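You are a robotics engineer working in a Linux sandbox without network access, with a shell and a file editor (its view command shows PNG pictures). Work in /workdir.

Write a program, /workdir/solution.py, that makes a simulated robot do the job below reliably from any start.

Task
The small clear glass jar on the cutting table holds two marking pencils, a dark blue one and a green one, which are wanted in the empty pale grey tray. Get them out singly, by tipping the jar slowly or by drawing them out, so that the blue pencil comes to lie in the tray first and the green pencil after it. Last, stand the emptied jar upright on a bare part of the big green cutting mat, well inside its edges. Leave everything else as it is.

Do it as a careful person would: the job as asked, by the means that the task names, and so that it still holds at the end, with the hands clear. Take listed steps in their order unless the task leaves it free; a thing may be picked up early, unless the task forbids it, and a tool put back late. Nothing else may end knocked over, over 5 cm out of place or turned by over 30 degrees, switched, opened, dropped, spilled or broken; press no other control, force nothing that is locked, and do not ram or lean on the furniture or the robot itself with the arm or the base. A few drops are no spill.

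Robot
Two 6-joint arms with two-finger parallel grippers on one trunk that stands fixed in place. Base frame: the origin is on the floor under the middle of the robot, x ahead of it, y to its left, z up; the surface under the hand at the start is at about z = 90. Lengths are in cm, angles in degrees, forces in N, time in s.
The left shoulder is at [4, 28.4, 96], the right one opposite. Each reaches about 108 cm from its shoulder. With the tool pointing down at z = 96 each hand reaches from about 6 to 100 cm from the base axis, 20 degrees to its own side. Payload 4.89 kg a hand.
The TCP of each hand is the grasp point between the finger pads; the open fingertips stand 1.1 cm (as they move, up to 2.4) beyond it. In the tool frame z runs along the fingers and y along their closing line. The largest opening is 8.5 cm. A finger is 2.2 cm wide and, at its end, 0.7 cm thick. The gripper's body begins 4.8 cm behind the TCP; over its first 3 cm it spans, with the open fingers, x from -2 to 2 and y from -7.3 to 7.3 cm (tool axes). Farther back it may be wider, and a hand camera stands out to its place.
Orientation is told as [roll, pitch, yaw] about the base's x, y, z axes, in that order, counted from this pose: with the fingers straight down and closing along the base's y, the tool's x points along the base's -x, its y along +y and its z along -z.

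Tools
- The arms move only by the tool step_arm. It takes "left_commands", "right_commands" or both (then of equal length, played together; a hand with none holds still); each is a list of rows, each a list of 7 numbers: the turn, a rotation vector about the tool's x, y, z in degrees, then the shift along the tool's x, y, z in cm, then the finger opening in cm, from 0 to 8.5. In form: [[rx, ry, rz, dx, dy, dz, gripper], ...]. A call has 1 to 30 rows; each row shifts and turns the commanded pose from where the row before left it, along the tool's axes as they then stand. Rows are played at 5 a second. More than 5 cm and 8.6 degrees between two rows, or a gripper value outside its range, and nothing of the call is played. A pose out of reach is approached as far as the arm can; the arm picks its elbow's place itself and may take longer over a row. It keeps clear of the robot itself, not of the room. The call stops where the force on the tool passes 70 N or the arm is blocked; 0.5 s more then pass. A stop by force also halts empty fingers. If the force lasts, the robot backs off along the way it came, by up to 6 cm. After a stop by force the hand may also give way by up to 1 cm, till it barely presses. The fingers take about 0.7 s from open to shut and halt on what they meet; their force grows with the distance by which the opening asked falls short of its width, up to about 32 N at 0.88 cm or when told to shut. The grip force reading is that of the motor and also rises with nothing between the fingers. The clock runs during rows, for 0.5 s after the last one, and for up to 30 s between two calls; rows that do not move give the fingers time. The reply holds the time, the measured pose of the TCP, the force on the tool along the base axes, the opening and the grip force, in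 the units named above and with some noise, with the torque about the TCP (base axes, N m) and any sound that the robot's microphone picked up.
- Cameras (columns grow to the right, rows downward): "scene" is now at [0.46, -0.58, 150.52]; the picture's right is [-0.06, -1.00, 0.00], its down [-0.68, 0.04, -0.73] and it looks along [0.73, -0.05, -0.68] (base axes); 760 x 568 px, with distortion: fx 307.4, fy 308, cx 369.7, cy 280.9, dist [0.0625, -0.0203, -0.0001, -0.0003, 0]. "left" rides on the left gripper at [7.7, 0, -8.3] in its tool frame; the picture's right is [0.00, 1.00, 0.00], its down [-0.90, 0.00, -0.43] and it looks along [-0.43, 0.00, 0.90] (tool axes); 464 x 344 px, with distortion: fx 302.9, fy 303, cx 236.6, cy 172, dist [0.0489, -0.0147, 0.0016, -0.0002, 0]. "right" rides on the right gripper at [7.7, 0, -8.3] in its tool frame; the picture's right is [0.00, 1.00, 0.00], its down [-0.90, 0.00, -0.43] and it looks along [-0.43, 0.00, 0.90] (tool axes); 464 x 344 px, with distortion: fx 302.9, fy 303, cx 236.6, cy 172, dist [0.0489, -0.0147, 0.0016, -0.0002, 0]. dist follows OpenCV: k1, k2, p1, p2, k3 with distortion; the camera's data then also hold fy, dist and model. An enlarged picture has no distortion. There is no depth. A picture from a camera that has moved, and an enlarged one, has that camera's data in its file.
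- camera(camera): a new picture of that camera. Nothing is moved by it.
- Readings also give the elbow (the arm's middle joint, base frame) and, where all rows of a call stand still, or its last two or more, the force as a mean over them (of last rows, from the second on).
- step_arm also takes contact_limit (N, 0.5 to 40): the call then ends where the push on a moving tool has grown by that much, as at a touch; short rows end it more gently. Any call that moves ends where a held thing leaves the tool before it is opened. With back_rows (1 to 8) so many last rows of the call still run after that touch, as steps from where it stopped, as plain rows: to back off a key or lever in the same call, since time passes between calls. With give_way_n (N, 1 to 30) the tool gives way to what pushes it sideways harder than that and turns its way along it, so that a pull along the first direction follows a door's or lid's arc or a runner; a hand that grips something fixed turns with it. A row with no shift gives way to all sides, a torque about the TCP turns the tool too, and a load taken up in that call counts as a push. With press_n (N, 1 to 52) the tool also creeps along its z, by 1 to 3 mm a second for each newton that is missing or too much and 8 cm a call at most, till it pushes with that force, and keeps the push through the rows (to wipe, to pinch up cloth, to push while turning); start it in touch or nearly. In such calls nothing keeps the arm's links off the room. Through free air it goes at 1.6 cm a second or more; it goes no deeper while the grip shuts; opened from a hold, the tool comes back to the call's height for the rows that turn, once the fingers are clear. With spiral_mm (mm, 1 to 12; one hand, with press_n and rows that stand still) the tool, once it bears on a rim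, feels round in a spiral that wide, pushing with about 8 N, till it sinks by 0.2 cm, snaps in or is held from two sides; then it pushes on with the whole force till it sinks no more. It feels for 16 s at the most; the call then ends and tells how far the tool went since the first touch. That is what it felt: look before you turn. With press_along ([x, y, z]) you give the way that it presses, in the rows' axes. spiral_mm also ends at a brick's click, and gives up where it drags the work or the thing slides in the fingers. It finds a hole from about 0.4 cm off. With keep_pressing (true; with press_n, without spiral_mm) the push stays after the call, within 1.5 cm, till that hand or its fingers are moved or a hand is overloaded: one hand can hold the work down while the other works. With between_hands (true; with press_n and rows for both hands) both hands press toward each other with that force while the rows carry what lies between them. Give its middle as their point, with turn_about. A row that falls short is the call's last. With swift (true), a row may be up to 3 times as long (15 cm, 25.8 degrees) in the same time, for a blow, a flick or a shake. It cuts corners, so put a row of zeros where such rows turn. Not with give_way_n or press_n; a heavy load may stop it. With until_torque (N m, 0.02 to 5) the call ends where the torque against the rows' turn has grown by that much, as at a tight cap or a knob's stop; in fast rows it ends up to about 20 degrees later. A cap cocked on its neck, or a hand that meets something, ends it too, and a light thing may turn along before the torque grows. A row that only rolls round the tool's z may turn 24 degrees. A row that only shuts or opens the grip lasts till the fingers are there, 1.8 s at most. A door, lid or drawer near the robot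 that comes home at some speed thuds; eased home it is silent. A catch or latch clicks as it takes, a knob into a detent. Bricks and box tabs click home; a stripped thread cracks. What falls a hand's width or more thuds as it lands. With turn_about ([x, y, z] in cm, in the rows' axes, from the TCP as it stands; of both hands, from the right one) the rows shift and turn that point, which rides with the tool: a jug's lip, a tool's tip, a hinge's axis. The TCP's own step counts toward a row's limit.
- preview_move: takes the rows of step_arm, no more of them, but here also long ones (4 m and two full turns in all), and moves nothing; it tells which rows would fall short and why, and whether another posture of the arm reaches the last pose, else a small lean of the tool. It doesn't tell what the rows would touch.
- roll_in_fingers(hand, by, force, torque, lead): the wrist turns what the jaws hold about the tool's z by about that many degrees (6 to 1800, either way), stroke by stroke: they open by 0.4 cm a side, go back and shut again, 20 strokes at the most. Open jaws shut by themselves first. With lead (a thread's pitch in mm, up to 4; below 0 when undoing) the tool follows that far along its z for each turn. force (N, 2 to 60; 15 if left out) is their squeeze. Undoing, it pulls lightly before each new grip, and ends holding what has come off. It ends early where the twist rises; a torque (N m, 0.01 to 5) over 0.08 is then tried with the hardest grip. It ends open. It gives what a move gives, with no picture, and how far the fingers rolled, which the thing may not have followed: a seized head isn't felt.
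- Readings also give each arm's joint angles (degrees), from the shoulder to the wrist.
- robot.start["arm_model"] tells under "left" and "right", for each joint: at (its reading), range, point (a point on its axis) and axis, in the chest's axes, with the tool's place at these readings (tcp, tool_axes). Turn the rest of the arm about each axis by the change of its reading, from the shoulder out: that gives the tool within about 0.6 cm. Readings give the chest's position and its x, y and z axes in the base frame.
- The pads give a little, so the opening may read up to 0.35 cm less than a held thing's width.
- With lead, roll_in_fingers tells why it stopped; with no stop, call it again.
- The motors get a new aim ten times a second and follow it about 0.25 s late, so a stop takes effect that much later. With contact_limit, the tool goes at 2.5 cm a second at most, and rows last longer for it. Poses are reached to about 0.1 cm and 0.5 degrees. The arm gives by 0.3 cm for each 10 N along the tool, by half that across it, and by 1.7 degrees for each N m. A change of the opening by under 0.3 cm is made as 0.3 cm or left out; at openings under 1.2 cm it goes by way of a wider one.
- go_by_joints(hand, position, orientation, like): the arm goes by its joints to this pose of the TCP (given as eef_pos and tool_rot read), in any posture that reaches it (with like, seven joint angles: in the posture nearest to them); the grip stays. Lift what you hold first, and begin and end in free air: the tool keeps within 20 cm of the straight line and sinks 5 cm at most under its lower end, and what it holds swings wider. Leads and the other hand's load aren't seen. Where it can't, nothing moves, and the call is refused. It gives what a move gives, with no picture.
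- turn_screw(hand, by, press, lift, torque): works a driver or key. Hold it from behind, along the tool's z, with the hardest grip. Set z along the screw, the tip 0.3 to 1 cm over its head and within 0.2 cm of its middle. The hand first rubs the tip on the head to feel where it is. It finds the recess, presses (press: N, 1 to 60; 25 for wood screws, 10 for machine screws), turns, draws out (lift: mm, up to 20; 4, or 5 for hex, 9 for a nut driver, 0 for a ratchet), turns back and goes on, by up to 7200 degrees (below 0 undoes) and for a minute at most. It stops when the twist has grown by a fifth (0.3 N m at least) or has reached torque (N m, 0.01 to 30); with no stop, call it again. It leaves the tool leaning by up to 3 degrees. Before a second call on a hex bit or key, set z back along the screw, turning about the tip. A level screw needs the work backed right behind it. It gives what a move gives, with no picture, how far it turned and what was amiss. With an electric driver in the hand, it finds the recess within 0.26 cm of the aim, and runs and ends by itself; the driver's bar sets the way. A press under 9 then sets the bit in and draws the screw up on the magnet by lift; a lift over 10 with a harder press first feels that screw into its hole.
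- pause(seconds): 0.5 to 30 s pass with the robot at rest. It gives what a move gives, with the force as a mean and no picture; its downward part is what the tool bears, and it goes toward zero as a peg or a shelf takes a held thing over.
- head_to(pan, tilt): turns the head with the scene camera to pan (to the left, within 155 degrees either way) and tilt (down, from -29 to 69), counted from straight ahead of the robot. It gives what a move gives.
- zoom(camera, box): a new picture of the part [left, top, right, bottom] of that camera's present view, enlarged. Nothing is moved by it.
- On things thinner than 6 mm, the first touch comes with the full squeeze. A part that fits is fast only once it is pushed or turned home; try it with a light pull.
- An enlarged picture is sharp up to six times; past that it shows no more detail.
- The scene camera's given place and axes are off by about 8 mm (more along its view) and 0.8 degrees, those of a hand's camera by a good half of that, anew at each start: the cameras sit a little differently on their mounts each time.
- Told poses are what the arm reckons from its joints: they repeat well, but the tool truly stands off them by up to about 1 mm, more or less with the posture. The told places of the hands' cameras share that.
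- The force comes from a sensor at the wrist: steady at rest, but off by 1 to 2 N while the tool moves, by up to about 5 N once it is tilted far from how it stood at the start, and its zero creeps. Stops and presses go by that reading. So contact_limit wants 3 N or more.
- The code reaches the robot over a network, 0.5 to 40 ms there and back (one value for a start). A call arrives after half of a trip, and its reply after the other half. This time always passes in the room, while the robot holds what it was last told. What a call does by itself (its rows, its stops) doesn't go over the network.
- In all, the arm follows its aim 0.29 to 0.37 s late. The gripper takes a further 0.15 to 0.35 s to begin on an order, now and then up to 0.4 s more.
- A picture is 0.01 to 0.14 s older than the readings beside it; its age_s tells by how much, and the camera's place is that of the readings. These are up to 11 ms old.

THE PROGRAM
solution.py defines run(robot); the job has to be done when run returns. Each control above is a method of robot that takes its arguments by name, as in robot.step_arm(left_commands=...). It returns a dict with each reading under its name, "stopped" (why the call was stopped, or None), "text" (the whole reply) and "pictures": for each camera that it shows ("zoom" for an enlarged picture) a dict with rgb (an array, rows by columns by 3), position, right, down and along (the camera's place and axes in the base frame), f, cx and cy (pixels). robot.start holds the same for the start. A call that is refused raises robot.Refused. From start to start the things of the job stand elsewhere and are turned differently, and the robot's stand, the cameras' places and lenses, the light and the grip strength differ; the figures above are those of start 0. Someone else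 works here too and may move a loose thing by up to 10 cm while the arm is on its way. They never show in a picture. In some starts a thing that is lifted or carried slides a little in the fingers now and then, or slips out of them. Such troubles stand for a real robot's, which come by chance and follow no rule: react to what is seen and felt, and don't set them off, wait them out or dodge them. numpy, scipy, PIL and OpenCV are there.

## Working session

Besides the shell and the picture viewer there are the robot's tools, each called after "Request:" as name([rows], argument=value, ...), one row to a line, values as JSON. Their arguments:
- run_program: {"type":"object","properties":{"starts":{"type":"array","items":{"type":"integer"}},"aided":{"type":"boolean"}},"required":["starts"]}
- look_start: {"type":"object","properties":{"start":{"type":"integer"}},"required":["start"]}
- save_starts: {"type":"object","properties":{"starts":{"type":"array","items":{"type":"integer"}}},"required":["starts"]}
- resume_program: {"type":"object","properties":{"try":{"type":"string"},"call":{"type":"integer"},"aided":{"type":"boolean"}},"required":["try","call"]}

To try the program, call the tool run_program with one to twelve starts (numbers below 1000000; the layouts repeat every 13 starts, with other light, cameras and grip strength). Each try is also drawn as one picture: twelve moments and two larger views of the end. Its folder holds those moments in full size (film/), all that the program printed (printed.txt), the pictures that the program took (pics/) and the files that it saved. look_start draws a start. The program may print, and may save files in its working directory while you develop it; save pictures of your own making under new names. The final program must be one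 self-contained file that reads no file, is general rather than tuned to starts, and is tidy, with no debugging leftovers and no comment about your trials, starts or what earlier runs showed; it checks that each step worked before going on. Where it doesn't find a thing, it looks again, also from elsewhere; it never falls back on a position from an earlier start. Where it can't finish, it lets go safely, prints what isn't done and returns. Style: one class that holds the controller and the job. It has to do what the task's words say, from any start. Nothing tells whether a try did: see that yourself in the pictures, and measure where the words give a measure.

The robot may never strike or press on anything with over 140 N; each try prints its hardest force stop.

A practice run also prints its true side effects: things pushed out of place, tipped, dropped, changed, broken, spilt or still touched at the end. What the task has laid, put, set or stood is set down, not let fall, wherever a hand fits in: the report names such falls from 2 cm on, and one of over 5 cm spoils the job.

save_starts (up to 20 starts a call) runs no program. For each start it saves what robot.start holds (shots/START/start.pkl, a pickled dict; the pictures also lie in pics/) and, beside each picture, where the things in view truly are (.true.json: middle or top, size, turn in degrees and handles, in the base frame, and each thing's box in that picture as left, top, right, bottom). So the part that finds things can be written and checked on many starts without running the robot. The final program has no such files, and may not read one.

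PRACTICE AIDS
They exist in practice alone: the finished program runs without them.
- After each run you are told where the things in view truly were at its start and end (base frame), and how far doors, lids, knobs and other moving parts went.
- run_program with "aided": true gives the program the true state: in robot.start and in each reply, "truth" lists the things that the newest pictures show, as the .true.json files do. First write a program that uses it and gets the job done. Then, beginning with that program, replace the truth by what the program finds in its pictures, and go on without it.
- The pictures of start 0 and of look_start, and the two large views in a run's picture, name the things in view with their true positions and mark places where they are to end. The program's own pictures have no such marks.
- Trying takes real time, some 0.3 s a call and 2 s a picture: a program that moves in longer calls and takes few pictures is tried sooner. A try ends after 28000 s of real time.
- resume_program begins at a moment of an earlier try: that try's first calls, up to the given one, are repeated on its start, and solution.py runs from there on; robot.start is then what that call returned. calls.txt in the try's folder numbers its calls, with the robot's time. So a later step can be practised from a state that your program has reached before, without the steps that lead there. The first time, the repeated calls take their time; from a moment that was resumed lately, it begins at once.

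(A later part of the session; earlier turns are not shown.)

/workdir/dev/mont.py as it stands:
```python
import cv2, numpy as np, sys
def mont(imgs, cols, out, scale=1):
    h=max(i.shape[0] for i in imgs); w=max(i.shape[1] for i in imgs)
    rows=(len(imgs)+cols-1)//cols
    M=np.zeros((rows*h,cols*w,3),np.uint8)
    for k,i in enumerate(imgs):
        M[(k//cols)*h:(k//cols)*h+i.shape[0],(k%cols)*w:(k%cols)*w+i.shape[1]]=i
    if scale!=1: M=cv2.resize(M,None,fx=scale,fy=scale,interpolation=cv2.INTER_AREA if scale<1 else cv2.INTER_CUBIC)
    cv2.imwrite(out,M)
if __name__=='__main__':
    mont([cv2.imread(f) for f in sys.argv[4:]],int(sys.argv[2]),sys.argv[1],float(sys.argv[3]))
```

Request:
run_program(starts=[151,152,153,154,155,156,157,158,159,160,161,162], aided=false)

```text
start 151: the program ran to its end; ended at 348 s after 219 calls; force stops 0; side effects: none; picture: runs/025_start151/film.png
truly, at the start (base frame, cm): marking pencil middle [45.0, -3.0, 97.5], turned -21.0 degrees; tea tray middle [52.4, 25.4, 93.0], turned -130.0 degrees; marking pencil middle [41.6, -3.0, 97.5], turned 129.0 degrees; pencil jar middle [43.3, -3.0, 94.5], turned -121.0 degrees; craft mat top [94.9, -3.1, 90.3], turned -150.0 degrees; pincushion middle [61.2, -12.9, 91.6], turned -150.0 degrees; seam glue bottle middle [61.7, -27.6, 94.4], turned -150.0 degrees; sponge middle [50.1, -34.5, 91.6]; quilt block middle [68.0, 2.9, 90.4], its own corners [[69.2, 15.7, 90.2], [55.4, 3.1, 90.2], [66.6, -9.4, 90.5], [80.4, 3.2, 90.6]], 100% lying open
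truly, at the end (base frame, cm): marking pencil middle [55.7, 28.0, 90.9], turned -38.0 degrees; tea tray middle [52.4, 25.4, 93.0], turned -130.0 degrees; marking pencil middle [51.2, 25.5, 90.9], turned 141.0 degrees; pencil jar middle [80.4, -9.6, 94.8], turned -121.0 degrees; craft mat top [94.9, -3.1, 90.3], turned -150.0 degrees; sponge middle [50.1, -34.5, 91.6]
truly, parts that move: right pedestal top drawer slides from 0 (shut) to 359 (open) mm: 0 at the start, 0 to 0 on the way, 0 at the end

start 152: the program ran to its end; ended at 312 s after 193 calls; force stops 0; side effects: none; picture: runs/025_start152/film.png
truly, at the start (base frame, cm): marking pencil middle [46.7, -1.0, 97.5], turned -72.0 degrees; tea tray middle [49.7, 22.8, 93.0], turned -144.0 degrees; marking pencil middle [44.5, 1.7, 97.5], turned 78.0 degrees; pencil jar middle [45.6, 0.4, 94.5], turned -172.0 degrees; craft mat top [89.9, -8.1, 90.3], turned -150.0 degrees; seam glue bottle middle [56.7, -32.7, 94.4], turned -150.0 degrees; pincushion middle [56.2, -17.9, 91.6], turned -150.0 degrees; sponge middle [45.1, -39.5, 91.6]; quilt block middle [63.0, -2.2, 90.4], its own corners [[64.2, 10.7, 90.2], [50.4, -1.9, 90.2], [61.6, -14.4, 90.5], [75.4, -1.8, 90.6]], 100% lying open; card template middle [62.7, -44.8, 90.1], turned -149.0 degrees
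truly, at the end (base frame, cm): marking pencil middle [53.8, 25.0, 90.9], turned -53.0 degrees; tea tray middle [49.7, 22.8, 93.0], turned -144.0 degrees; marking pencil middle [49.3, 24.1, 90.9], turned -55.0 degrees; pencil jar middle [78.5, -16.5, 94.8], turned -172.0 degrees; craft mat top [89.9, -8.1, 90.3], turned -150.0 degrees; sponge middle [45.1, -39.5, 91.6]; seam glue bottle middle [56.7, -32.7, 94.4], turned -150.0 degrees
truly, parts that move: right pedestal top drawer slides from 0 (shut) to 359 (open) mm: 0 at the start, 0 to 0 on the way, 0 at the end

start 153: the program ran to its end; ended at 321 s after 194 calls; force stops 0; side effects: none; picture: runs/025_start153/film.png
truly, at the start (base frame, cm): marking pencil middle [38.6, -10.5, 97.5], turned -70.0 degrees; tea tray middle [48.1, 25.1, 93.0], turned -166.0 degrees; marking pencil middle [36.4, -7.9, 97.5], turned 80.0 degrees; pencil jar middle [37.5, -9.2, 94.5], turned -170.0 degrees; craft mat top [89.9, -8.1, 90.3], turned -150.0 degrees; seam glue bottle middle [56.7, -32.6, 94.4], turned -150.0 degrees; pincushion middle [56.2, -17.9, 91.6], turned -150.0 degrees; sponge middle [45.1, -39.5, 91.6]; card template middle [62.7, -44.8, 90.1], turned -149.0 degrees; quilt block middle [63.0, -2.1, 90.4], its own corners [[64.2, 10.7, 90.2], [50.4, -1.9, 90.2], [61.6, -14.4, 90.5], [75.4, -1.8, 90.6]], 100% lying open
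truly, at the end (base frame, cm): marking pencil middle [52.6, 25.0, 90.9], turned -74.0 degrees; tea tray middle [48.1, 25.1, 93.0], turned -166.0 degrees; marking pencil middle [47.2, 25.8, 90.9], turned 105.0 degrees; pencil jar middle [76.6, -15.5, 94.8], turned -166.0 degrees; craft mat top [89.9, -8.1, 90.3], turned -150.0 degrees; sponge middle [45.1, -39.5, 91.6]; seam glue bottle middle [56.7, -32.6, 94.4], turned -150.0 degrees
truly, parts that move: right pedestal top drawer slides from 0 (shut) to 359 (open) mm: 0 at the start, 0 to 0 on the way, 0 at the end

start 154: the program ran to its end; ended at 330 s after 198 calls; force stops 0; side effects: none; picture: runs/025_start154/film.png
truly, at the start (base frame, cm): marking pencil middle [41.8, -7.8, 97.5], turned -36.0 degrees; tea tray middle [46.8, 19.1, 93.0], turned 134.0 degrees; marking pencil middle [38.6, -6.8, 97.5], turned 114.0 degrees; pencil jar middle [40.2, -7.3, 94.5], turned -136.0 degrees; craft mat top [89.9, -8.1, 90.3], turned -150.0 degrees; seam glue bottle middle [56.7, -32.6, 94.4], turned -150.0 degrees; pincushion middle [56.2, -17.9, 91.6], turned -150.0 degrees; sponge middle [45.1, -39.5, 91.6]; card template middle [62.7, -44.8, 90.1], turned -149.0 degrees; quilt block middle [63.0, -2.1, 90.4], its own corners [[64.2, 10.7, 90.2], [50.4, -1.9, 90.2], [61.6, -14.4, 90.5], [75.4, -1.8, 90.6]], 100% lying open
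truly, at the end (base frame, cm): marking pencil middle [43.3, 21.6, 90.9], turned 44.0 degrees; tea tray middle [46.8, 19.1, 93.0], turned 134.0 degrees; marking pencil middle [47.3, 20.2, 90.9], turned -136.0 degrees; pencil jar middle [76.8, -14.5, 94.8], turned -135.0 degrees; craft mat top [89.9, -8.1, 90.3], turned -150.0 degrees; sponge middle [45.1, -39.5, 91.6]; seam glue bottle middle [56.7, -32.6, 94.4], turned -150.0 degrees
truly, parts that move: right pedestal top drawer slides from 0 (shut) to 359 (open) mm: 0 at the start, 0 to 0 on the way, 0 at the end

start 155: the program ran to its end; ended at 320 s after 193 calls; force stops 0; side effects: none; picture: runs/025_start155/film.png
truly, at the start (base frame, cm): marking pencil middle [43.6, -6.5, 97.5], turned -79.0 degrees; tea tray middle [46.1, 18.3, 93.0], turned -165.0 degrees; marking pencil middle [41.8, -3.6, 97.5], turned 71.0 degrees; pencil jar middle [42.7, -5.0, 94.5], turned -179.0 degrees; craft mat top [89.9, -8.1, 90.3], turned -150.0 degrees; seam glue bottle middle [56.7, -32.7, 94.4], turned -150.0 degrees; pincushion middle [56.2, -17.9, 91.6], turned -150.0 degrees; sponge middle [45.1, -39.5, 91.6]; card template middle [62.7, -44.8, 90.1], turned -149.0 degrees; quilt block middle [63.0, -2.2, 90.4], its own corners [[64.2, 10.7, 90.2], [50.4, -1.9, 90.2], [61.6, -14.4, 90.5], [75.4, -1.8, 90.6]], 100% lying open; pattern booklet middle [80.7, 11.5, 90.9], turned -147.0 degrees
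truly, at the end (base frame, cm): marking pencil middle [50.3, 18.6, 90.9], turned -75.0 degrees; tea tray middle [46.1, 18.3, 93.0], turned -165.0 degrees; marking pencil middle [46.0, 19.5, 90.9], turned 104.0 degrees; pencil jar middle [77.0, -15.4, 94.8], turned -178.0 degrees; craft mat top [89.9, -8.1, 90.3], turned -150.0 degrees; sponge middle [45.1, -39.5, 91.6]; seam glue bottle middle [56.7, -32.7, 94.4], turned -150.0 degrees
truly, parts that move: right pedestal top drawer slides from 0 (shut) to 359 (open) mm: 0 at the start, 0 to 0 on the way, 0 at the end

start 156: the program ran to its end; ended at 316 s after 193 calls; force stops 0; side effects: none; picture: runs/025_start156/film.png
truly, at the start (base frame, cm): marking pencil middle [50.7, -11.1, 97.5], turned -50.0 degrees; tea tray middle [54.4, 18.7, 93.0], turned -159.0 degrees; marking pencil middle [47.7, -9.4, 97.5], turned 100.0 degrees; pencil jar middle [49.2, -10.2, 94.5], turned -150.0 degrees; craft mat top [94.9, -13.1, 90.3], turned -150.0 degrees; seam glue bottle middle [61.7, -37.6, 94.4], turned -150.0 degrees; sponge middle [50.1, -44.5, 91.6]; pincushion middle [61.2, -22.9, 91.6], turned -150.0 degrees; quilt block middle [68.0, -7.1, 90.4], its own corners [[69.2, 5.7, 90.2], [55.4, -6.9, 90.2], [66.6, -19.4, 90.5], [80.4, -6.8, 90.6]], 100% lying open; card template middle [67.7, -49.8, 90.1], turned -149.0 degrees
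truly, at the end (base frame, cm): marking pencil middle [58.8, 19.5, 90.9], turned -68.0 degrees; tea tray middle [54.4, 18.7, 93.0], turned -159.0 degrees; marking pencil middle [53.6, 19.6, 90.9], turned 112.0 degrees; pencil jar middle [81.8, -20.0, 94.8], turned -148.0 degrees; craft mat top [94.9, -13.1, 90.3], turned -150.0 degrees; sponge middle [50.1, -44.5, 91.6]; seam glue bottle middle [61.7, -37.6, 94.4], turned -150.0 degrees

start 157: the program ran to its end; ended at 354 s after 196 calls; force stops 0; side effects: none; picture: runs/025_start157/film.png
truly, at the start (base frame, cm): marking pencil middle [35.8, -5.2, 97.5], turned 16.0 degrees; tea tray middle [48.9, 21.0, 93.0], turned 55.0 degrees; marking pencil middle [33.0, -7.2, 97.5], turned 166.0 degrees; pencil jar middle [34.4, -6.2, 94.5], turned -84.0 degrees; craft mat top [89.9, -8.1, 90.3], turned -150.0 degrees; seam glue bottle middle [56.7, -32.7, 94.4], turned -150.0 degrees; pincushion middle [56.2, -17.9, 91.6], turned -150.0 degrees; sponge middle [45.1, -39.5, 91.6]; card template middle [62.7, -44.8, 90.1], turned -149.0 degrees; quilt block middle [63.0, -2.2, 90.4], its own corners [[64.2, 10.7, 90.2], [50.4, -1.9, 90.2], [61.6, -14.4, 90.5], [75.4, -1.8, 90.6]], 100% lying open
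truly, at the end (base frame, cm): marking pencil middle [51.9, 24.3, 90.9], turned 146.0 degrees; tea tray middle [48.9, 21.0, 93.0], turned 55.0 degrees; marking pencil middle [48.3, 21.9, 90.9], turned -34.0 degrees; pencil jar middle [76.3, -15.0, 94.8], turned -81.0 degrees; craft mat top [89.9, -8.1, 90.3], turned -150.0 degrees; sponge middle [45.1, -39.5, 91.6]; seam glue bottle middle [56.7, -32.7, 94.4], turned -150.0 degrees
truly, parts that move: right pedestal top drawer slides from 0 (shut) to 359 (open) mm: 0 at the start, 0 to 0 on the way, 0 at the end

start 158: the program ran to its end; ended at 322 s after 194 calls; force stops 0; side effects: none; picture: runs/025_start158/film.png
truly, at the start (base frame, cm): marking pencil middle [45.3, -12.9, 97.5], turned 15.0 degrees; tea tray middle [51.4, 23.0, 93.0], turned 95.0 degrees; marking pencil middle [42.5, -14.8, 97.5], turned 165.0 degrees; pencil jar middle [43.9, -13.8, 94.5], turned -85.0 degrees; craft mat top [89.9, -8.1, 90.3], turned -150.0 degrees; seam glue bottle middle [56.7, -32.7, 94.4], turned -150.0 degrees; pincushion middle [56.2, -17.9, 91.6], turned -150.0 degrees; sponge middle [45.1, -39.5, 91.6]; card template middle [62.7, -44.8, 90.1], turned -149.0 degrees; quilt block middle [63.0, -2.2, 90.4], its own corners [[64.2, 10.7, 90.2], [50.4, -1.9, 90.2], [61.6, -14.4, 90.5], [75.4, -1.8, 90.6]], 100% lying open
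truly, at the end (base frame, cm): marking pencil middle [52.2, 27.6, 90.9], turned 5.0 degrees; tea tray middle [51.4, 23.0, 93.0], turned 95.0 degrees; marking pencil middle [51.0, 23.5, 90.9], turned -175.0 degrees; pencil jar middle [77.1, -15.5, 94.8], turned -85.0 degrees; craft mat top [89.9, -8.1, 90.3], turned -150.0 degrees; sponge middle [45.1, -39.5, 91.6]; seam glue bottle middle [56.7, -32.7, 94.4], turned -150.0 degrees
truly, parts that move: right pedestal top drawer slides from 0 (shut) to 359 (open) mm: 0 at the start, 0 to 0 on the way, 0 at the end

start 159: the program ran to its end; ended at 392 s after 240 calls; force stops 0; side effects: none; picture: runs/025_start159/film.png
truly, at the start (base frame, cm): marking pencil middle [44.0, -6.1, 97.5], turned -38.0 degrees; tea tray middle [50.6, 27.7, 93.0], turned -132.0 degrees; marking pencil middle [40.8, -5.1, 97.5], turned 112.0 degrees; pencil jar middle [42.4, -5.6, 94.5], turned -138.0 degrees; craft mat top [89.9, -3.1, 90.3], turned -150.0 degrees; seam glue bottle middle [56.7, -27.7, 94.4], turned -150.0 degrees; pincushion middle [56.2, -12.9, 91.6], turned -150.0 degrees; sponge middle [45.1, -34.5, 91.6]; card template middle [62.7, -39.8, 90.1], turned -149.0 degrees; quilt block middle [63.0, 2.8, 90.4], its own corners [[64.2, 15.7, 90.2], [50.4, 3.1, 90.2], [61.6, -9.4, 90.5], [75.4, 3.2, 90.6]], 100% lying open; pattern booklet middle [80.7, 16.5, 90.9], turned -147.0 degrees
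truly, at the end (base frame, cm): marking pencil middle [54.3, 30.3, 90.9], turned -42.0 degrees; tea tray middle [50.6, 27.7, 93.0], turned -132.0 degrees; marking pencil middle [50.1, 28.6, 90.9], turned 138.0 degrees; pencil jar middle [77.4, -10.4, 94.8], turned -142.0 degrees; craft mat top [89.9, -3.1, 90.3], turned -150.0 degrees; sponge middle [45.1, -34.5, 91.6]
truly, parts that move: right pedestal top drawer slides from 0 (shut) to 359 (open) mm: 0 at the start, 0 to 0 on the way, 0 at the end

start 160: the program ran to its end; ended at 325 s after 194 calls; force stops 0; side effects: none; picture: runs/025_start160/film.png
truly, at the start (base frame, cm): marking pencil middle [45.0, -5.1, 97.5], turned -14.0 degrees; tea tray middle [58.8, 22.7, 93.0], turned -93.0 degrees; marking pencil middle [41.6, -5.5, 97.5], turned 136.0 degrees; pencil jar middle [43.3, -5.3, 94.5], turned -114.0 degrees; craft mat top [89.9, -13.1, 90.3], turned -150.0 degrees; seam glue bottle middle [56.7, -37.7, 94.4], turned -150.0 degrees; pincushion middle [56.2, -22.9, 91.6], turned -150.0 degrees; sponge middle [45.1, -44.5, 91.6]; card template middle [62.7, -49.8, 90.1], turned -149.0 degrees; quilt block middle [63.0, -7.2, 90.4], its own corners [[64.2, 5.7, 90.2], [50.4, -6.9, 90.2], [61.6, -19.4, 90.5], [75.4, -6.8, 90.6]], 100% lying open; acrylic template middle [89.0, -30.4, 90.4], turned -138.0 degrees
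truly, at the end (base frame, cm): marking pencil middle [63.0, 26.5, 90.9], turned 178.0 degrees; tea tray middle [58.8, 22.7, 93.0], turned -93.0 degrees; marking pencil middle [57.8, 20.9, 90.9], turned 177.0 degrees; pencil jar middle [77.4, -20.5, 94.8], turned -113.0 degrees; craft mat top [89.9, -13.1, 90.3], turned -150.0 degrees; sponge middle [45.1, -44.5, 91.6]; seam glue bottle middle [56.7, -37.7, 94.4], turned -150.0 degrees; card template middle [62.7, -49.8, 90.1], turned -149.0 degrees
truly, parts that move: right pedestal top drawer slides from 0 (shut) to 359 (open) mm: 0 at the start, 0 to 0 on the way, 0 at the end

start 161: the program ran to its end; ended at 324 s after 194 calls; force stops 0; side effects: none; picture: runs/025_start161/film.png
truly, at the start (base frame, cm): marking pencil middle [44.1, -16.4, 97.5], turned 2.0 degrees; tea tray middle [49.6, 16.4, 93.0], turned -80.0 degrees; marking pencil middle [40.9, -17.7, 97.5], turned 152.0 degrees; pencil jar middle [42.5, -17.0, 94.5], turned -98.0 degrees; craft mat top [89.9, -13.1, 90.3], turned -150.0 degrees; seam glue bottle middle [56.7, -37.7, 94.4], turned -150.0 degrees; pincushion middle [56.2, -22.9, 91.6], turned -150.0 degrees; sponge middle [45.1, -44.5, 91.6]; quilt block middle [63.0, -7.2, 90.4], its own corners [[64.2, 5.7, 90.2], [50.4, -6.9, 90.2], [61.6, -19.4, 90.5], [75.4, -6.8, 90.6]], 100% lying open; card template middle [62.7, -49.8, 90.1], turned -149.0 degrees
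truly, at the end (base frame, cm): marking pencil middle [49.8, 21.1, 90.9], turned 12.0 degrees; tea tray middle [49.6, 16.4, 93.0], turned -80.0 degrees; marking pencil middle [48.7, 17.9, 90.9], turned -169.0 degrees; pencil jar middle [77.4, -20.5, 94.8], turned -97.0 degrees; craft mat top [89.9, -13.1, 90.3], turned -150.0 degrees; sponge middle [45.1, -44.5, 91.6]; seam glue bottle middle [56.7, -37.7, 94.4], turned -150.0 degrees; card template middle [62.7, -49.8, 90.1], turned -149.0 degrees
truly, parts that move: right pedestal top drawer slides from 0 (shut) to 359 (open) mm: 0 at the start, 0 to 0 on the way, 0 at the end

start 162: the program ran to its end; ended at 315 s after 194 calls; force stops 0; side effects: none; picture: runs/025_start162/film.png
truly, at the start (base frame, cm): marking pencil middle [41.5, -12.7, 97.5], turned -80.0 degrees; tea tray middle [47.1, 12.2, 93.0], turned 13.0 degrees; marking pencil middle [39.7, -9.7, 97.5], turned 70.0 degrees; pencil jar middle [40.6, -11.2, 94.5], turned -180.0 degrees; craft mat top [89.9, -13.1, 90.3], turned -150.0 degrees; pincushion middle [56.2, -22.9, 91.6], turned -150.0 degrees; seam glue bottle middle [56.7, -37.7, 94.4], turned -150.0 degrees; sponge middle [45.1, -44.5, 91.6]
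truly, at the end (base frame, cm): marking pencil middle [51.6, 12.3, 90.9], turned -77.0 degrees; tea tray middle [47.1, 12.2, 93.0], turned 13.0 degrees; marking pencil middle [45.2, 12.9, 90.9], turned 104.0 degrees; pencil jar middle [77.4, -20.6, 94.8], turned -179.0 degrees; craft mat top [89.9, -13.1, 90.3], turned -150.0 degrees; sponge middle [45.1, -44.5, 91.6]; seam glue bottle middle [56.7, -37.7, 94.4], turned -150.0 degrees; card template middle [62.7, -49.8, 90.1], turned -149.0 degrees
truly, parts that move: right pedestal top drawer slides from 0 (shut) to 359 (open) mm: 0 at the start, 0 to 0 on the way, 0 at the end
```

```bash
cd /workdir; cat runs/025_*/printed.txt | head; for s in 151 157 159; do echo -n "$s: "; awk '{d=$2-p; if(d>8.5) printf "%s@%s(%.0fs) ",$4,$1,d; p=$2; c[$4]++} END{print " pauses",c["pause"]," cameras",c["camera"]}' runs/025_start$s/calls.txt; done
cd dev; cat > chk.py <<'EOF'
import cv2,glob,sys,numpy as np
from mont import mont
ims=[]
for r in sorted(glob.glob('/workdir/runs/%s_*'%sys.argv[1])):
    L=sorted(glob.glob(r+'/pics/*_left.png')); Z=sorted(glob.glob(r+'/pics/*_zoom.png'))
    a=cv2.resize(cv2.imread(L[15]),(290,215)); b=cv2.resize(cv2.imread(Z[-1]),(290,215))
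    cv2.putText(a,r[-3:],(4,20),0,0.7,(255,255,255),2); ims.append(np.hstack([a,b]))
mont(ims,3,'a.png')
EOF
python3 chk.py 025
```

```text
151:  pauses 1  cameras 51
157:  pauses 1  cameras 44
159:  pauses 1  cameras 55
```

View /workdir/dev/a.png

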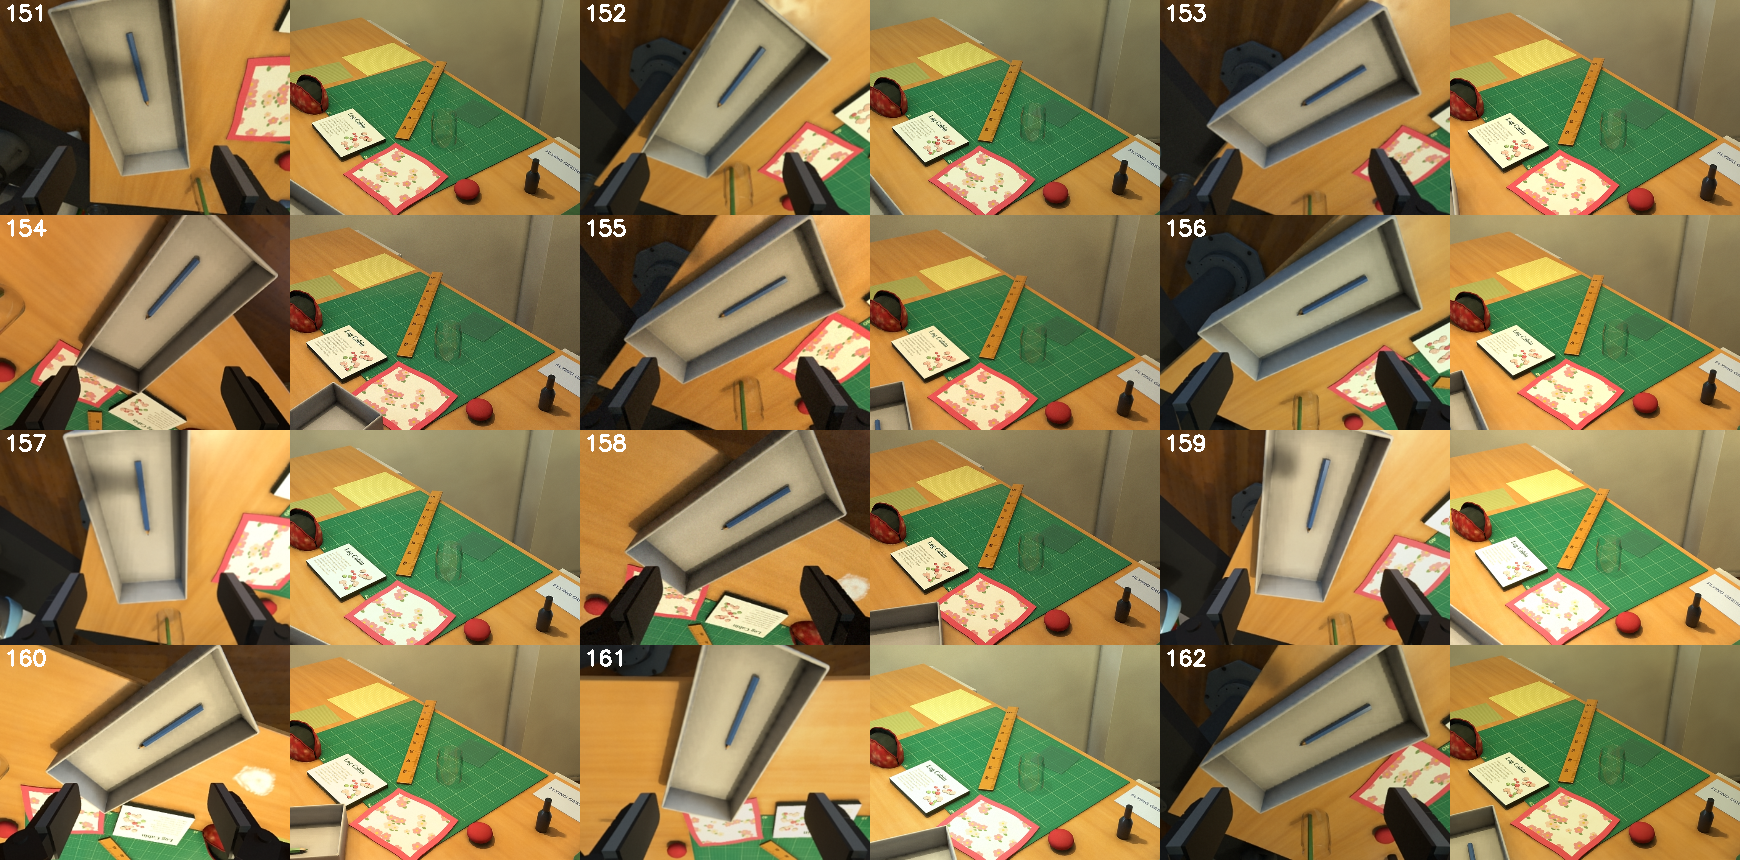

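View /workdir/runs/025_start159/film.png

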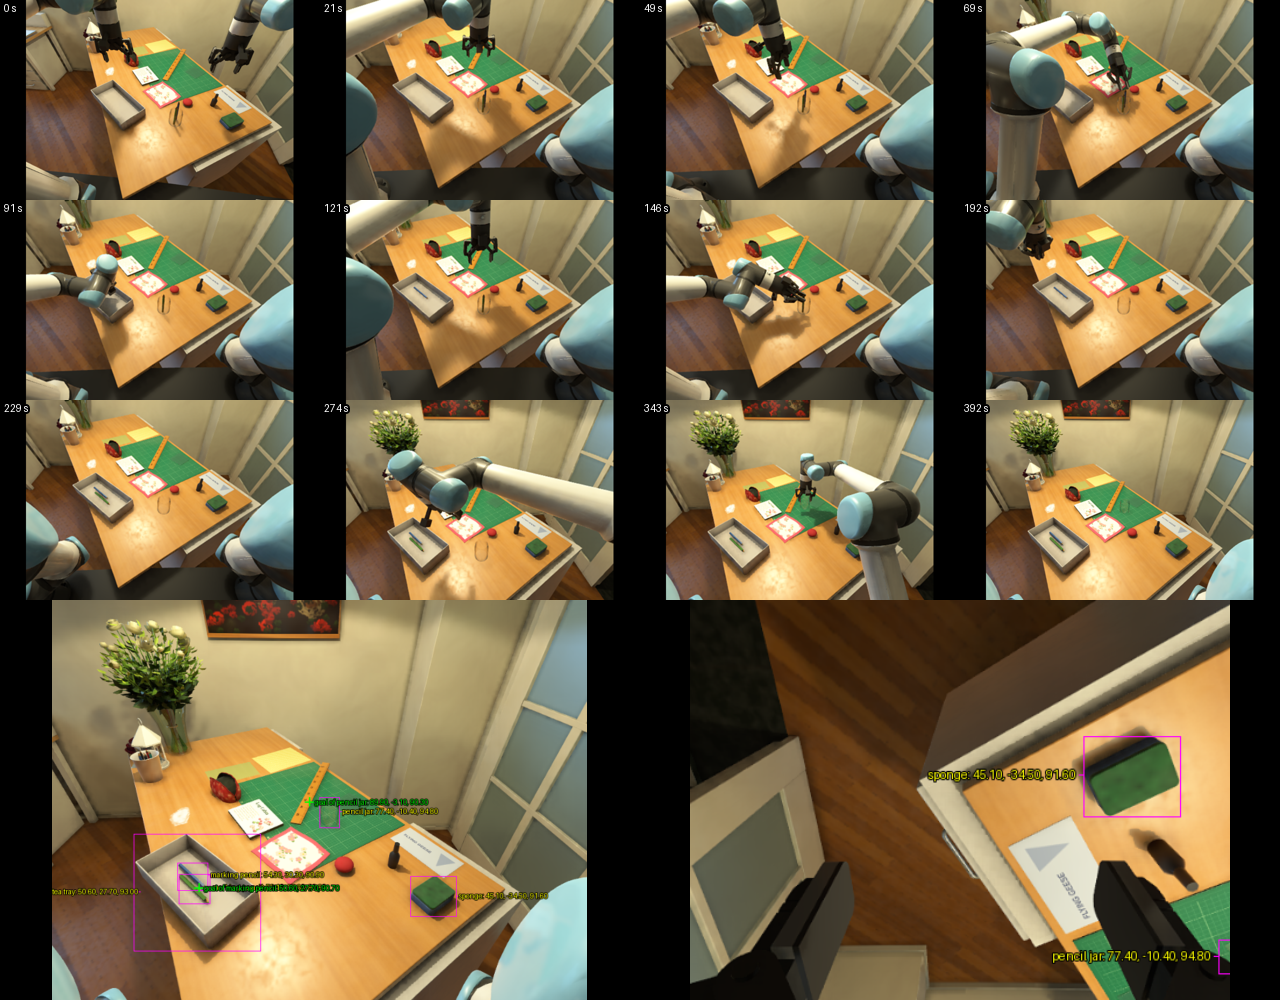

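```bash
cd /workdir && cmp solution.py dev/final_v2.py && echo same && wc -l solution.py && python3 -m py_compile solution.py && grep -nE "open\(|np\.load|imread|pickle|truth|imwrite|\.save\(" solution.py; grep -nE "^class |^def " solution.py; ls
```

```text
same
1048 solution.py
38:def unit(v):
42:def spin(axis, degrees):
46:def angle_about(a, b, axis):
51:def swing(a, b):
57:def turn_between(a, b):
61:def wrapped(degrees, period=360):
65:def heading(v):
69:def level(degrees):
75:def facing(yaw, tilt=0.0):
80:def at_height(place, z):
84:def apart(a, b):
89:def lattice(*axes):
93:def ramp(value, low, high):
97:def disc(radius):
101:def best_fit(score, start, spans, steps, rounds=4):
117:def cell_of(places):
122:class PencilJob:
1047:def run(robot):
__pycache__
dev
pics
runs
shots
solution.py
src
start0
```

```bash
cd /workdir && sed -n 1,330p solution.py
```

```text
"""Draws two marking pencils out of a glass jar, lays them in a tray (blue, then green) and stands
the empty jar on a bare part of the cutting mat.

Things are found by fitting their shapes to calibrated pictures, and each is looked at again just
before the hand closes on it or goes into it. Lengths are in cm and angles in degrees, in the base
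frame. A pose is a pair (place of the TCP, matrix whose columns are the tool's axes).
"""
from types import SimpleNamespace as Record

import cv2
import numpy as np
from scipy import ndimage
from scipy.spatial.transform import Rotation

UP = np.array([0.0, 0.0, 1.0])
TOOL_DOWN = np.diag([-1.0, 1.0, -1.0])
SIDES = {"left": 1, "right": -1}
CAMERA_ON_TOOL = np.array([7.7, 0.0, -8.3])
CAMERA_VIEW = np.array([-0.43, 0.0, 0.903])
OPEN, AJAR = 8.5, 2.5           # finger openings for the jar and for a pencil
TOUCH = 4.0                     # N
REACH = 81.5                    # of a hand that points down, from its arm's first joint
ATTEMPTS = 8

TABLE = 90.0
SAFE_HEIGHT = TABLE + 22.0      # from here up the hand clears what stands on the table
CARRY_HEIGHT = TABLE + 28.0     # and from here up a hanging pencil does
PENCIL_SHAFT, PENCIL_RADIUS = 12.3, 0.6
DRAW_TILT, LAY_TILT = 57, -28   # a pencil that stands in the fingers at the one is nearly level at the other
JAR_RADIUS, JAR_NECK, JAR_SHOULDER, JAR_HEIGHT = 3.4, 3.1, 7.4, 9.0
JAR_GRIP = 7.0                  # height of the TCP over the jar's base
JAR_LIFT = 4.2                  # least height at which the jar is carried
TRAY_HALF = np.array([16.5, 7.5])
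TRAY_HEIGHT, TRAY_WALL = 6.0, 0.35
MAT_TOP = TABLE + 0.3


def unit(v):
    return v / np.maximum(np.linalg.norm(v, axis=-1, keepdims=True), 1e-9)


def spin(axis, degrees):
    return Rotation.from_rotvec(degrees * unit(np.asarray(axis, float)), degrees=True).as_matrix()


def angle_about(a, b, axis):
    """The turn about a unit axis that takes a toward b."""
    return np.degrees(np.arctan2(np.cross(a, b) @ axis, a @ b - (a @ axis) * (b @ axis)))


def swing(a, b):
    """The shortest turn that takes the unit vector a to b."""
    axis = np.cross(a, b) + [1e-12, 0, 0]
    return spin(axis, np.degrees(np.arccos(np.clip(a @ b, -1, 1))))


def turn_between(a, b):
    return np.degrees(Rotation.from_matrix(a.T @ b).magnitude())


def wrapped(degrees, period=360):
    return (degrees + period / 2) % period - period / 2


def heading(v):
    return np.degrees(np.arctan2(v[1], v[0]))


def level(degrees):
    """Level unit vectors with these headings."""
    angle = np.radians(degrees)
    return np.stack([np.cos(angle), np.sin(angle), 0 * angle], axis=-1)


def facing(yaw, tilt=0.0):
    """Tool axes with the fingers raised from straight down by tilt, toward the heading yaw."""
    return Rotation.from_euler("yz", [-tilt, yaw], degrees=True).as_matrix() @ TOOL_DOWN


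def at_height(place, z):
    return np.array([place[0], place[1], z], float)


def apart(a, b):
    """Distance as seen from above."""
    return np.linalg.norm((np.asarray(a) - b)[..., :2], axis=-1)


def lattice(*axes):
    return np.stack(np.meshgrid(*axes, indexing="ij"), axis=-1)


def ramp(value, low, high):
    return np.clip((value - low) / (high - low), 0.0, 1.0)


def disc(radius):
    return cv2.getStructuringElement(cv2.MORPH_ELLIPSE, (2 * round(radius) + 1,) * 2)


def best_fit(score, start, spans, steps, rounds=4):
    """Maximises score (which rates rows of parameters) on ever finer grids: the best row and its value."""
    best, spans, steps = np.array(start, float), np.array(spans, float), np.array(steps, float)
    for _ in range(rounds):
        counts = np.round(spans / np.maximum(steps, 1e-9))
        trials = best + lattice(*[np.arange(-n, n + 1) for n in counts]).reshape(-1, len(best)) * steps
        values = np.concatenate([score(trials[i:i + 2000]) for i in range(0, len(trials), 2000)])
        best, spans, steps = trials[values.argmax()], steps, steps / 2
    return best, values.max()


CELL = 0.5
GRID = lattice(np.arange(10, 135, CELL), np.arange(-75, 75, CELL), [MAT_TOP])[:, :, 0]     # the table, for maps
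PATCHES = lattice([50.0, 90.0], [0.0, 40.0, -40.0], [TABLE]).reshape(-1, 3)               # places to search


def cell_of(places):
    cells = np.round((places[..., :2] - GRID[0, 0, :2]) / CELL).astype(int)
    return tuple(cells.clip(0, np.array(GRID.shape[:2]) - 1).T)


class PencilJob:
    """The controller of both arms and the job done with them."""

    def __init__(self, robot):
        self.robot = robot
        self.state = robot.start
        self.arms = {hand: self.read_arm(hand) for hand in SIDES}
        self.opening = dict.fromkeys(SIDES, OPEN)
        self.mount_error = {}
        self.random = np.random.default_rng(0)
        self.tray = self.jar = None
        self.pencils = {}       # by colour, as last seen
        self.taken_at = {}      # by hand, the pose in which it took what it holds

    # ---------------------------------------------------------------- the arms

    def read_arm(self, hand):
        """The six moving joints of an arm at the start, in the base frame."""
        model, moving = self.state["arm_model"][hand], [0, 1, 3, 4, 5, 6]
        axes, origin = np.array(self.state["chest axes"]), np.array(self.state["chest position"])
        at, limits, point, axis = (np.array(model[key])[moving] for key in ("at", "range", "point", "axis"))
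        return Record(at=at, limits=limits, point=point @ axes + origin, axis=axis @ axes,
                      tcp=model["tcp"] @ axes + origin, tool=(model["tool_axes"] @ axes).T)

    def joint_angles(self, hand, pose):
        """The elbow-up posture for a pose; None if it is out of reach or too near the trunk or the table."""
        arm, (place, tool) = self.arms[hand], pose
        base, normal, tool_z = arm.point[0], arm.axis[1], arm.tool[:, 2]
        hand_length = (arm.tcp - arm.point[4]) @ tool_z
        first_wrist = arm.tcp - hand_length * tool_z
        aside = (first_wrist - base) @ normal
        reach = place - hand_length * tool[:, 2] - base
        if apart(reach, 0) < abs(aside) + 5:
            return None
        pan = heading(reach) - np.degrees(np.arcsin(aside / apart(reach, 0))) - heading(np.cross(normal, UP))
        back = spin(UP, -pan)
        wrist, tool = base + back @ reach, back @ tool
        fifth = unit(np.cross(normal, tool[:, 2])) * np.sign(np.cross(normal, tool_z) @ arm.axis[4])
        knuckle = wrist - fifth * ((first_wrist - arm.point[4]) @ arm.axis[4])
        links = np.array([arm.point[2] - arm.point[1], arm.point[3] - arm.point[2], knuckle - arm.point[1]])
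        upper, fore, span = links - np.outer(links @ normal, normal)
        a, b, c = np.linalg.norm([upper, fore, span], axis=1)
        cosine = (a * a + c * c - b * b) / (2 * a * c)
        x, y, z = ((np.array([arm.point[1] + span, knuckle, wrist]) - base) @ back + base).T
        if abs(cosine) > 0.99 or np.hypot(x / 22, y / 60).min() < 1 or z.min() < TABLE + 17:
            return None
        raised = spin(normal, -np.degrees(np.arccos(cosine))) @ span * a / c
        pitches = [angle_about(upper, raised, normal), angle_about(fore, span - raised, normal),
                   angle_about(arm.axis[4], fifth, normal)]
        turned = spin(normal, pitches[2])
        bend = angle_about(turned @ tool_z, tool[:, 2], fifth)
        turned = spin(fifth, bend) @ turned
        roll = angle_about(turned @ arm.tool[:, 0], tool[:, 0], turned @ arm.axis[5])
        angles = arm.at + [pan * arm.axis[0][2], pitches[0], pitches[1] - pitches[0],
                           (pitches[2] - pitches[1]) * np.sign(arm.axis[3] @ normal), bend, roll]
        middle, half = arm.limits.mean(axis=1), np.ptp(arm.limits, axis=1) / 2
        offsets = wrapped(angles - middle)
        return middle + offsets if (np.abs(offsets) < half - 3).all() else None

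    def effort(self, hand, pose):
        """The largest turn of a joint from the present posture to that for a pose; infinite if there is none."""
        angles = self.joint_angles(hand, pose)
        return np.inf if angles is None else np.abs(angles - np.delete(self.state[hand + "_joint angles"], 2)).max()

    def pose(self, hand):
        turn = Rotation.from_euler("xyz", self.state[hand + "_tool_rot"], degrees=True)
        return np.array(self.state[hand + "_eef_pos"]), turn.as_matrix() @ TOOL_DOWN

    def width(self, hand):
        return self.state[hand + "_gripper_width"]

    def leg(self, hand, start, goal, step):
        """Poses that ease from start to goal, rolling whichever way the wrist allows; None if it can't.

        The start may lie just beyond a limit, so poses close to it aren't checked."""
        leans = [Rotation.from_matrix(swing(-UP, tool[:, 2])) for _, tool in (start, goal)]
        rolls = [heading(-lean.inv().apply(tool[:, 0])) for lean, (_, tool) in zip(leans, (start, goal))]
        first, last = (lean.as_rotvec(degrees=True) for lean in leans)
        short = wrapped(rolls[1] - rolls[0])
        for roll in (short, short - np.copysign(360, short)):
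            rows = max(np.linalg.norm(goal[0] - start[0]) / step, (np.linalg.norm(last - first) + abs(roll)) / 8)
            shares = 0.5 - 0.5 * np.cos(np.linspace(0, np.pi, int(1.6 * rows) + 2))[1:]
            poses = [(start[0] + share * (goal[0] - start[0]),
                      Rotation.from_rotvec(first + share * (last - first), degrees=True).as_matrix()
                      @ facing(rolls[0] + share * roll)) for share in shares]
            angles = [self.joint_angles(hand, (place, tool)) for place, tool in poses
                      if np.linalg.norm(place - start[0]) > 1 or turn_between(tool, start[1]) > 3]
            if all(a is not None for a in angles) and (np.abs(np.diff(angles, axis=0)) < 45).all():
                return poses
        return None

    def route(self, hand, goals, step=4.5):
        """The poses from the present one through these goals; None if a leg can't be made."""
        poses = [self.pose(hand)]
        for goal in goals:
            leg = self.leg(hand, poses[-1], goal, step)
            if leg is None:
                return None
            poses += leg
        return poses

    def rows(self, hand, poses):
        return [[*Rotation.from_matrix(a[1].T @ b[1]).as_rotvec(degrees=True).tolist(),
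                 *((b[0] - a[0]) @ a[1]).tolist(), self.opening[hand]] for a, b in zip(poses, poses[1:])]

    def in_reach(self, hand, goals):
        """Whether the arm can go through these poses, by its geometry and by the robot's own preview."""
        poses = all(self.joint_angles(hand, goal) is not None for goal in goals) and self.route(hand, goals)
        if not poses:
            return False
        sample = [poses[i] for i in np.linspace(0, len(poses) - 1, min(len(poses), 31)).astype(int)]
        try:
            return "fall short" not in self.robot.preview_move(**{hand + "_commands": self.rows(hand, sample)})["text"]
        except self.robot.Refused:
            return False

    def move(self, hand, *goals, step=4.5, **stops):
        """Goes through these poses, at most step cm a row. True if the hand got to the last one."""
        poses = self.route(hand, goals, step)
        if poses is None:
            return False
        rows = self.rows(hand, poses + poses[-1:])
        for first in range(0, len(rows), 30):
            self.state = self.robot.step_arm(**{hand + "_commands": rows[first:first + 30]}, **stops)
            if self.state["stopped"]:
                if hand in self.taken_at:
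                    self.state = self.robot.pause(seconds=1.0)      # jaws that have lost their load need time to shut
                return False
        place, tool = self.pose(hand)
        return np.linalg.norm(place - goals[-1][0]) < 0.6 and turn_between(tool, goals[-1][1]) < 3

    def rise(self, hand):
        """Goes straight up to a safe height; far out, where the arm can't, the last part slants inward."""
        place, tool = self.pose(hand)
        if place[2] > SAFE_HEIGHT - 1:
            return True
        top, clear = at_height(place, SAFE_HEIGHT), at_height(place, max(place[2], TABLE + 14))
        for way in ([top], *([clear, top - inward * level(heading(place))] for inward in (4, 8, 12))):
            goals = [(point, tool) for point in way]
            if self.route(hand, goals):
                return self.move(hand, *goals, step=2.5)
        return False

    def travel(self, hand, plans, step=4.5):
        """Picks the first plan (a list of poses) that is in reach and goes over everything to its first pose.

        Returns that plan; None if there is none, or if the hand didn't get there."""
        midway = np.array([55.0, 20.0 * SIDES[hand], TABLE + 35]), facing(0)
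        if self.rise(hand):
            for plan in plans:
                for detour in ([], [midway]):
                    if self.in_reach(hand, detour + plan):
                        return plan if self.move(hand, *detour, plan[0], step=step) else None
        return None

    def park(self, hand):
        """Takes a hand aside, out of the head camera's view and the other arm's way."""
        goal = np.array([36.0, 55.0 * SIDES[hand], TABLE + 35]), facing(0)
        if apart(self.pose(hand)[0], goal[0]) > 1 and not self.travel(hand, [[goal]]):
            raise RuntimeError(f"the {hand} hand can't get out of the way")

    def jaws(self, hand, opening):
        if opening != self.opening[hand]:
            self.opening[hand] = opening
            self.state = self.robot.step_arm(**{hand + "_commands": [[0, 0, 0, 0, 0, 0, opening]] * 2})

    def grip(self, hand, width):
        """Shuts the jaws. True if they hold something of this width; otherwise they open again."""
        opening = self.opening[hand]
        self.jaws(hand, 0.0)
        if abs(self.width(hand) - width) > 0.5:
            self.jaws(hand, opening)
            return False
        self.taken_at[hand] = self.pose(hand)
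        return True

    def holds(self, hand):
        return hand in self.taken_at and self.width(hand) > 0.5

    def lower(self, hand, goal):
        """Goes straight on to a pose, ending at a touch. Returns how far short of it the hand ended."""
        place = self.pose(hand)[0]
        near = goal[0] + unit(place - goal[0]) * min(2.0, np.linalg.norm(place - goal[0]))
        if self.move(hand, (near, goal[1]), step=1.0, contact_limit=TOUCH):
            self.move(hand, goal, step=0.3, contact_limit=TOUCH)
        return np.linalg.norm(self.pose(hand)[0] - goal[0])

    def release(self, hand):
        if self.taken_at.pop(hand, None):
            self.jaws(hand, OPEN if self.width(hand) > AJAR else AJAR - 0.3)
        self.rise(hand)

    def let_go(self, hand):
        """Sets what a hand still holds back where it was taken, and takes the hand clear."""
        if self.holds(hand):
            place, tool = self.taken_at[hand]
            above = at_height(place, CARRY_HEIGHT), tool
            if apart(self.pose(hand)[0], place) > 1 and not self.travel(hand, [[above]], step=3):
                place, tool = at_height(self.pose(hand)[0], TABLE), self.pose(hand)[1]
            self.lower(hand, (place, tool))
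        self.release(hand)

    @staticmethod
    def hand_boxes(opening):
        """Low and high corners of boxes round one half (y > 0) of the hand, from the fingertip back."""
        pad = opening / 2
        tip = np.sqrt(5.75 ** 2 - (pad - 0.55) ** 2) - 3.35
        return np.array([[(-1.1, pad, tip - 1.3), (1.1, pad + 0.75, tip)],
                         [(-1.1, pad, tip - 3.8), (1.1, pad + 1.3, tip - 1.3)],
```

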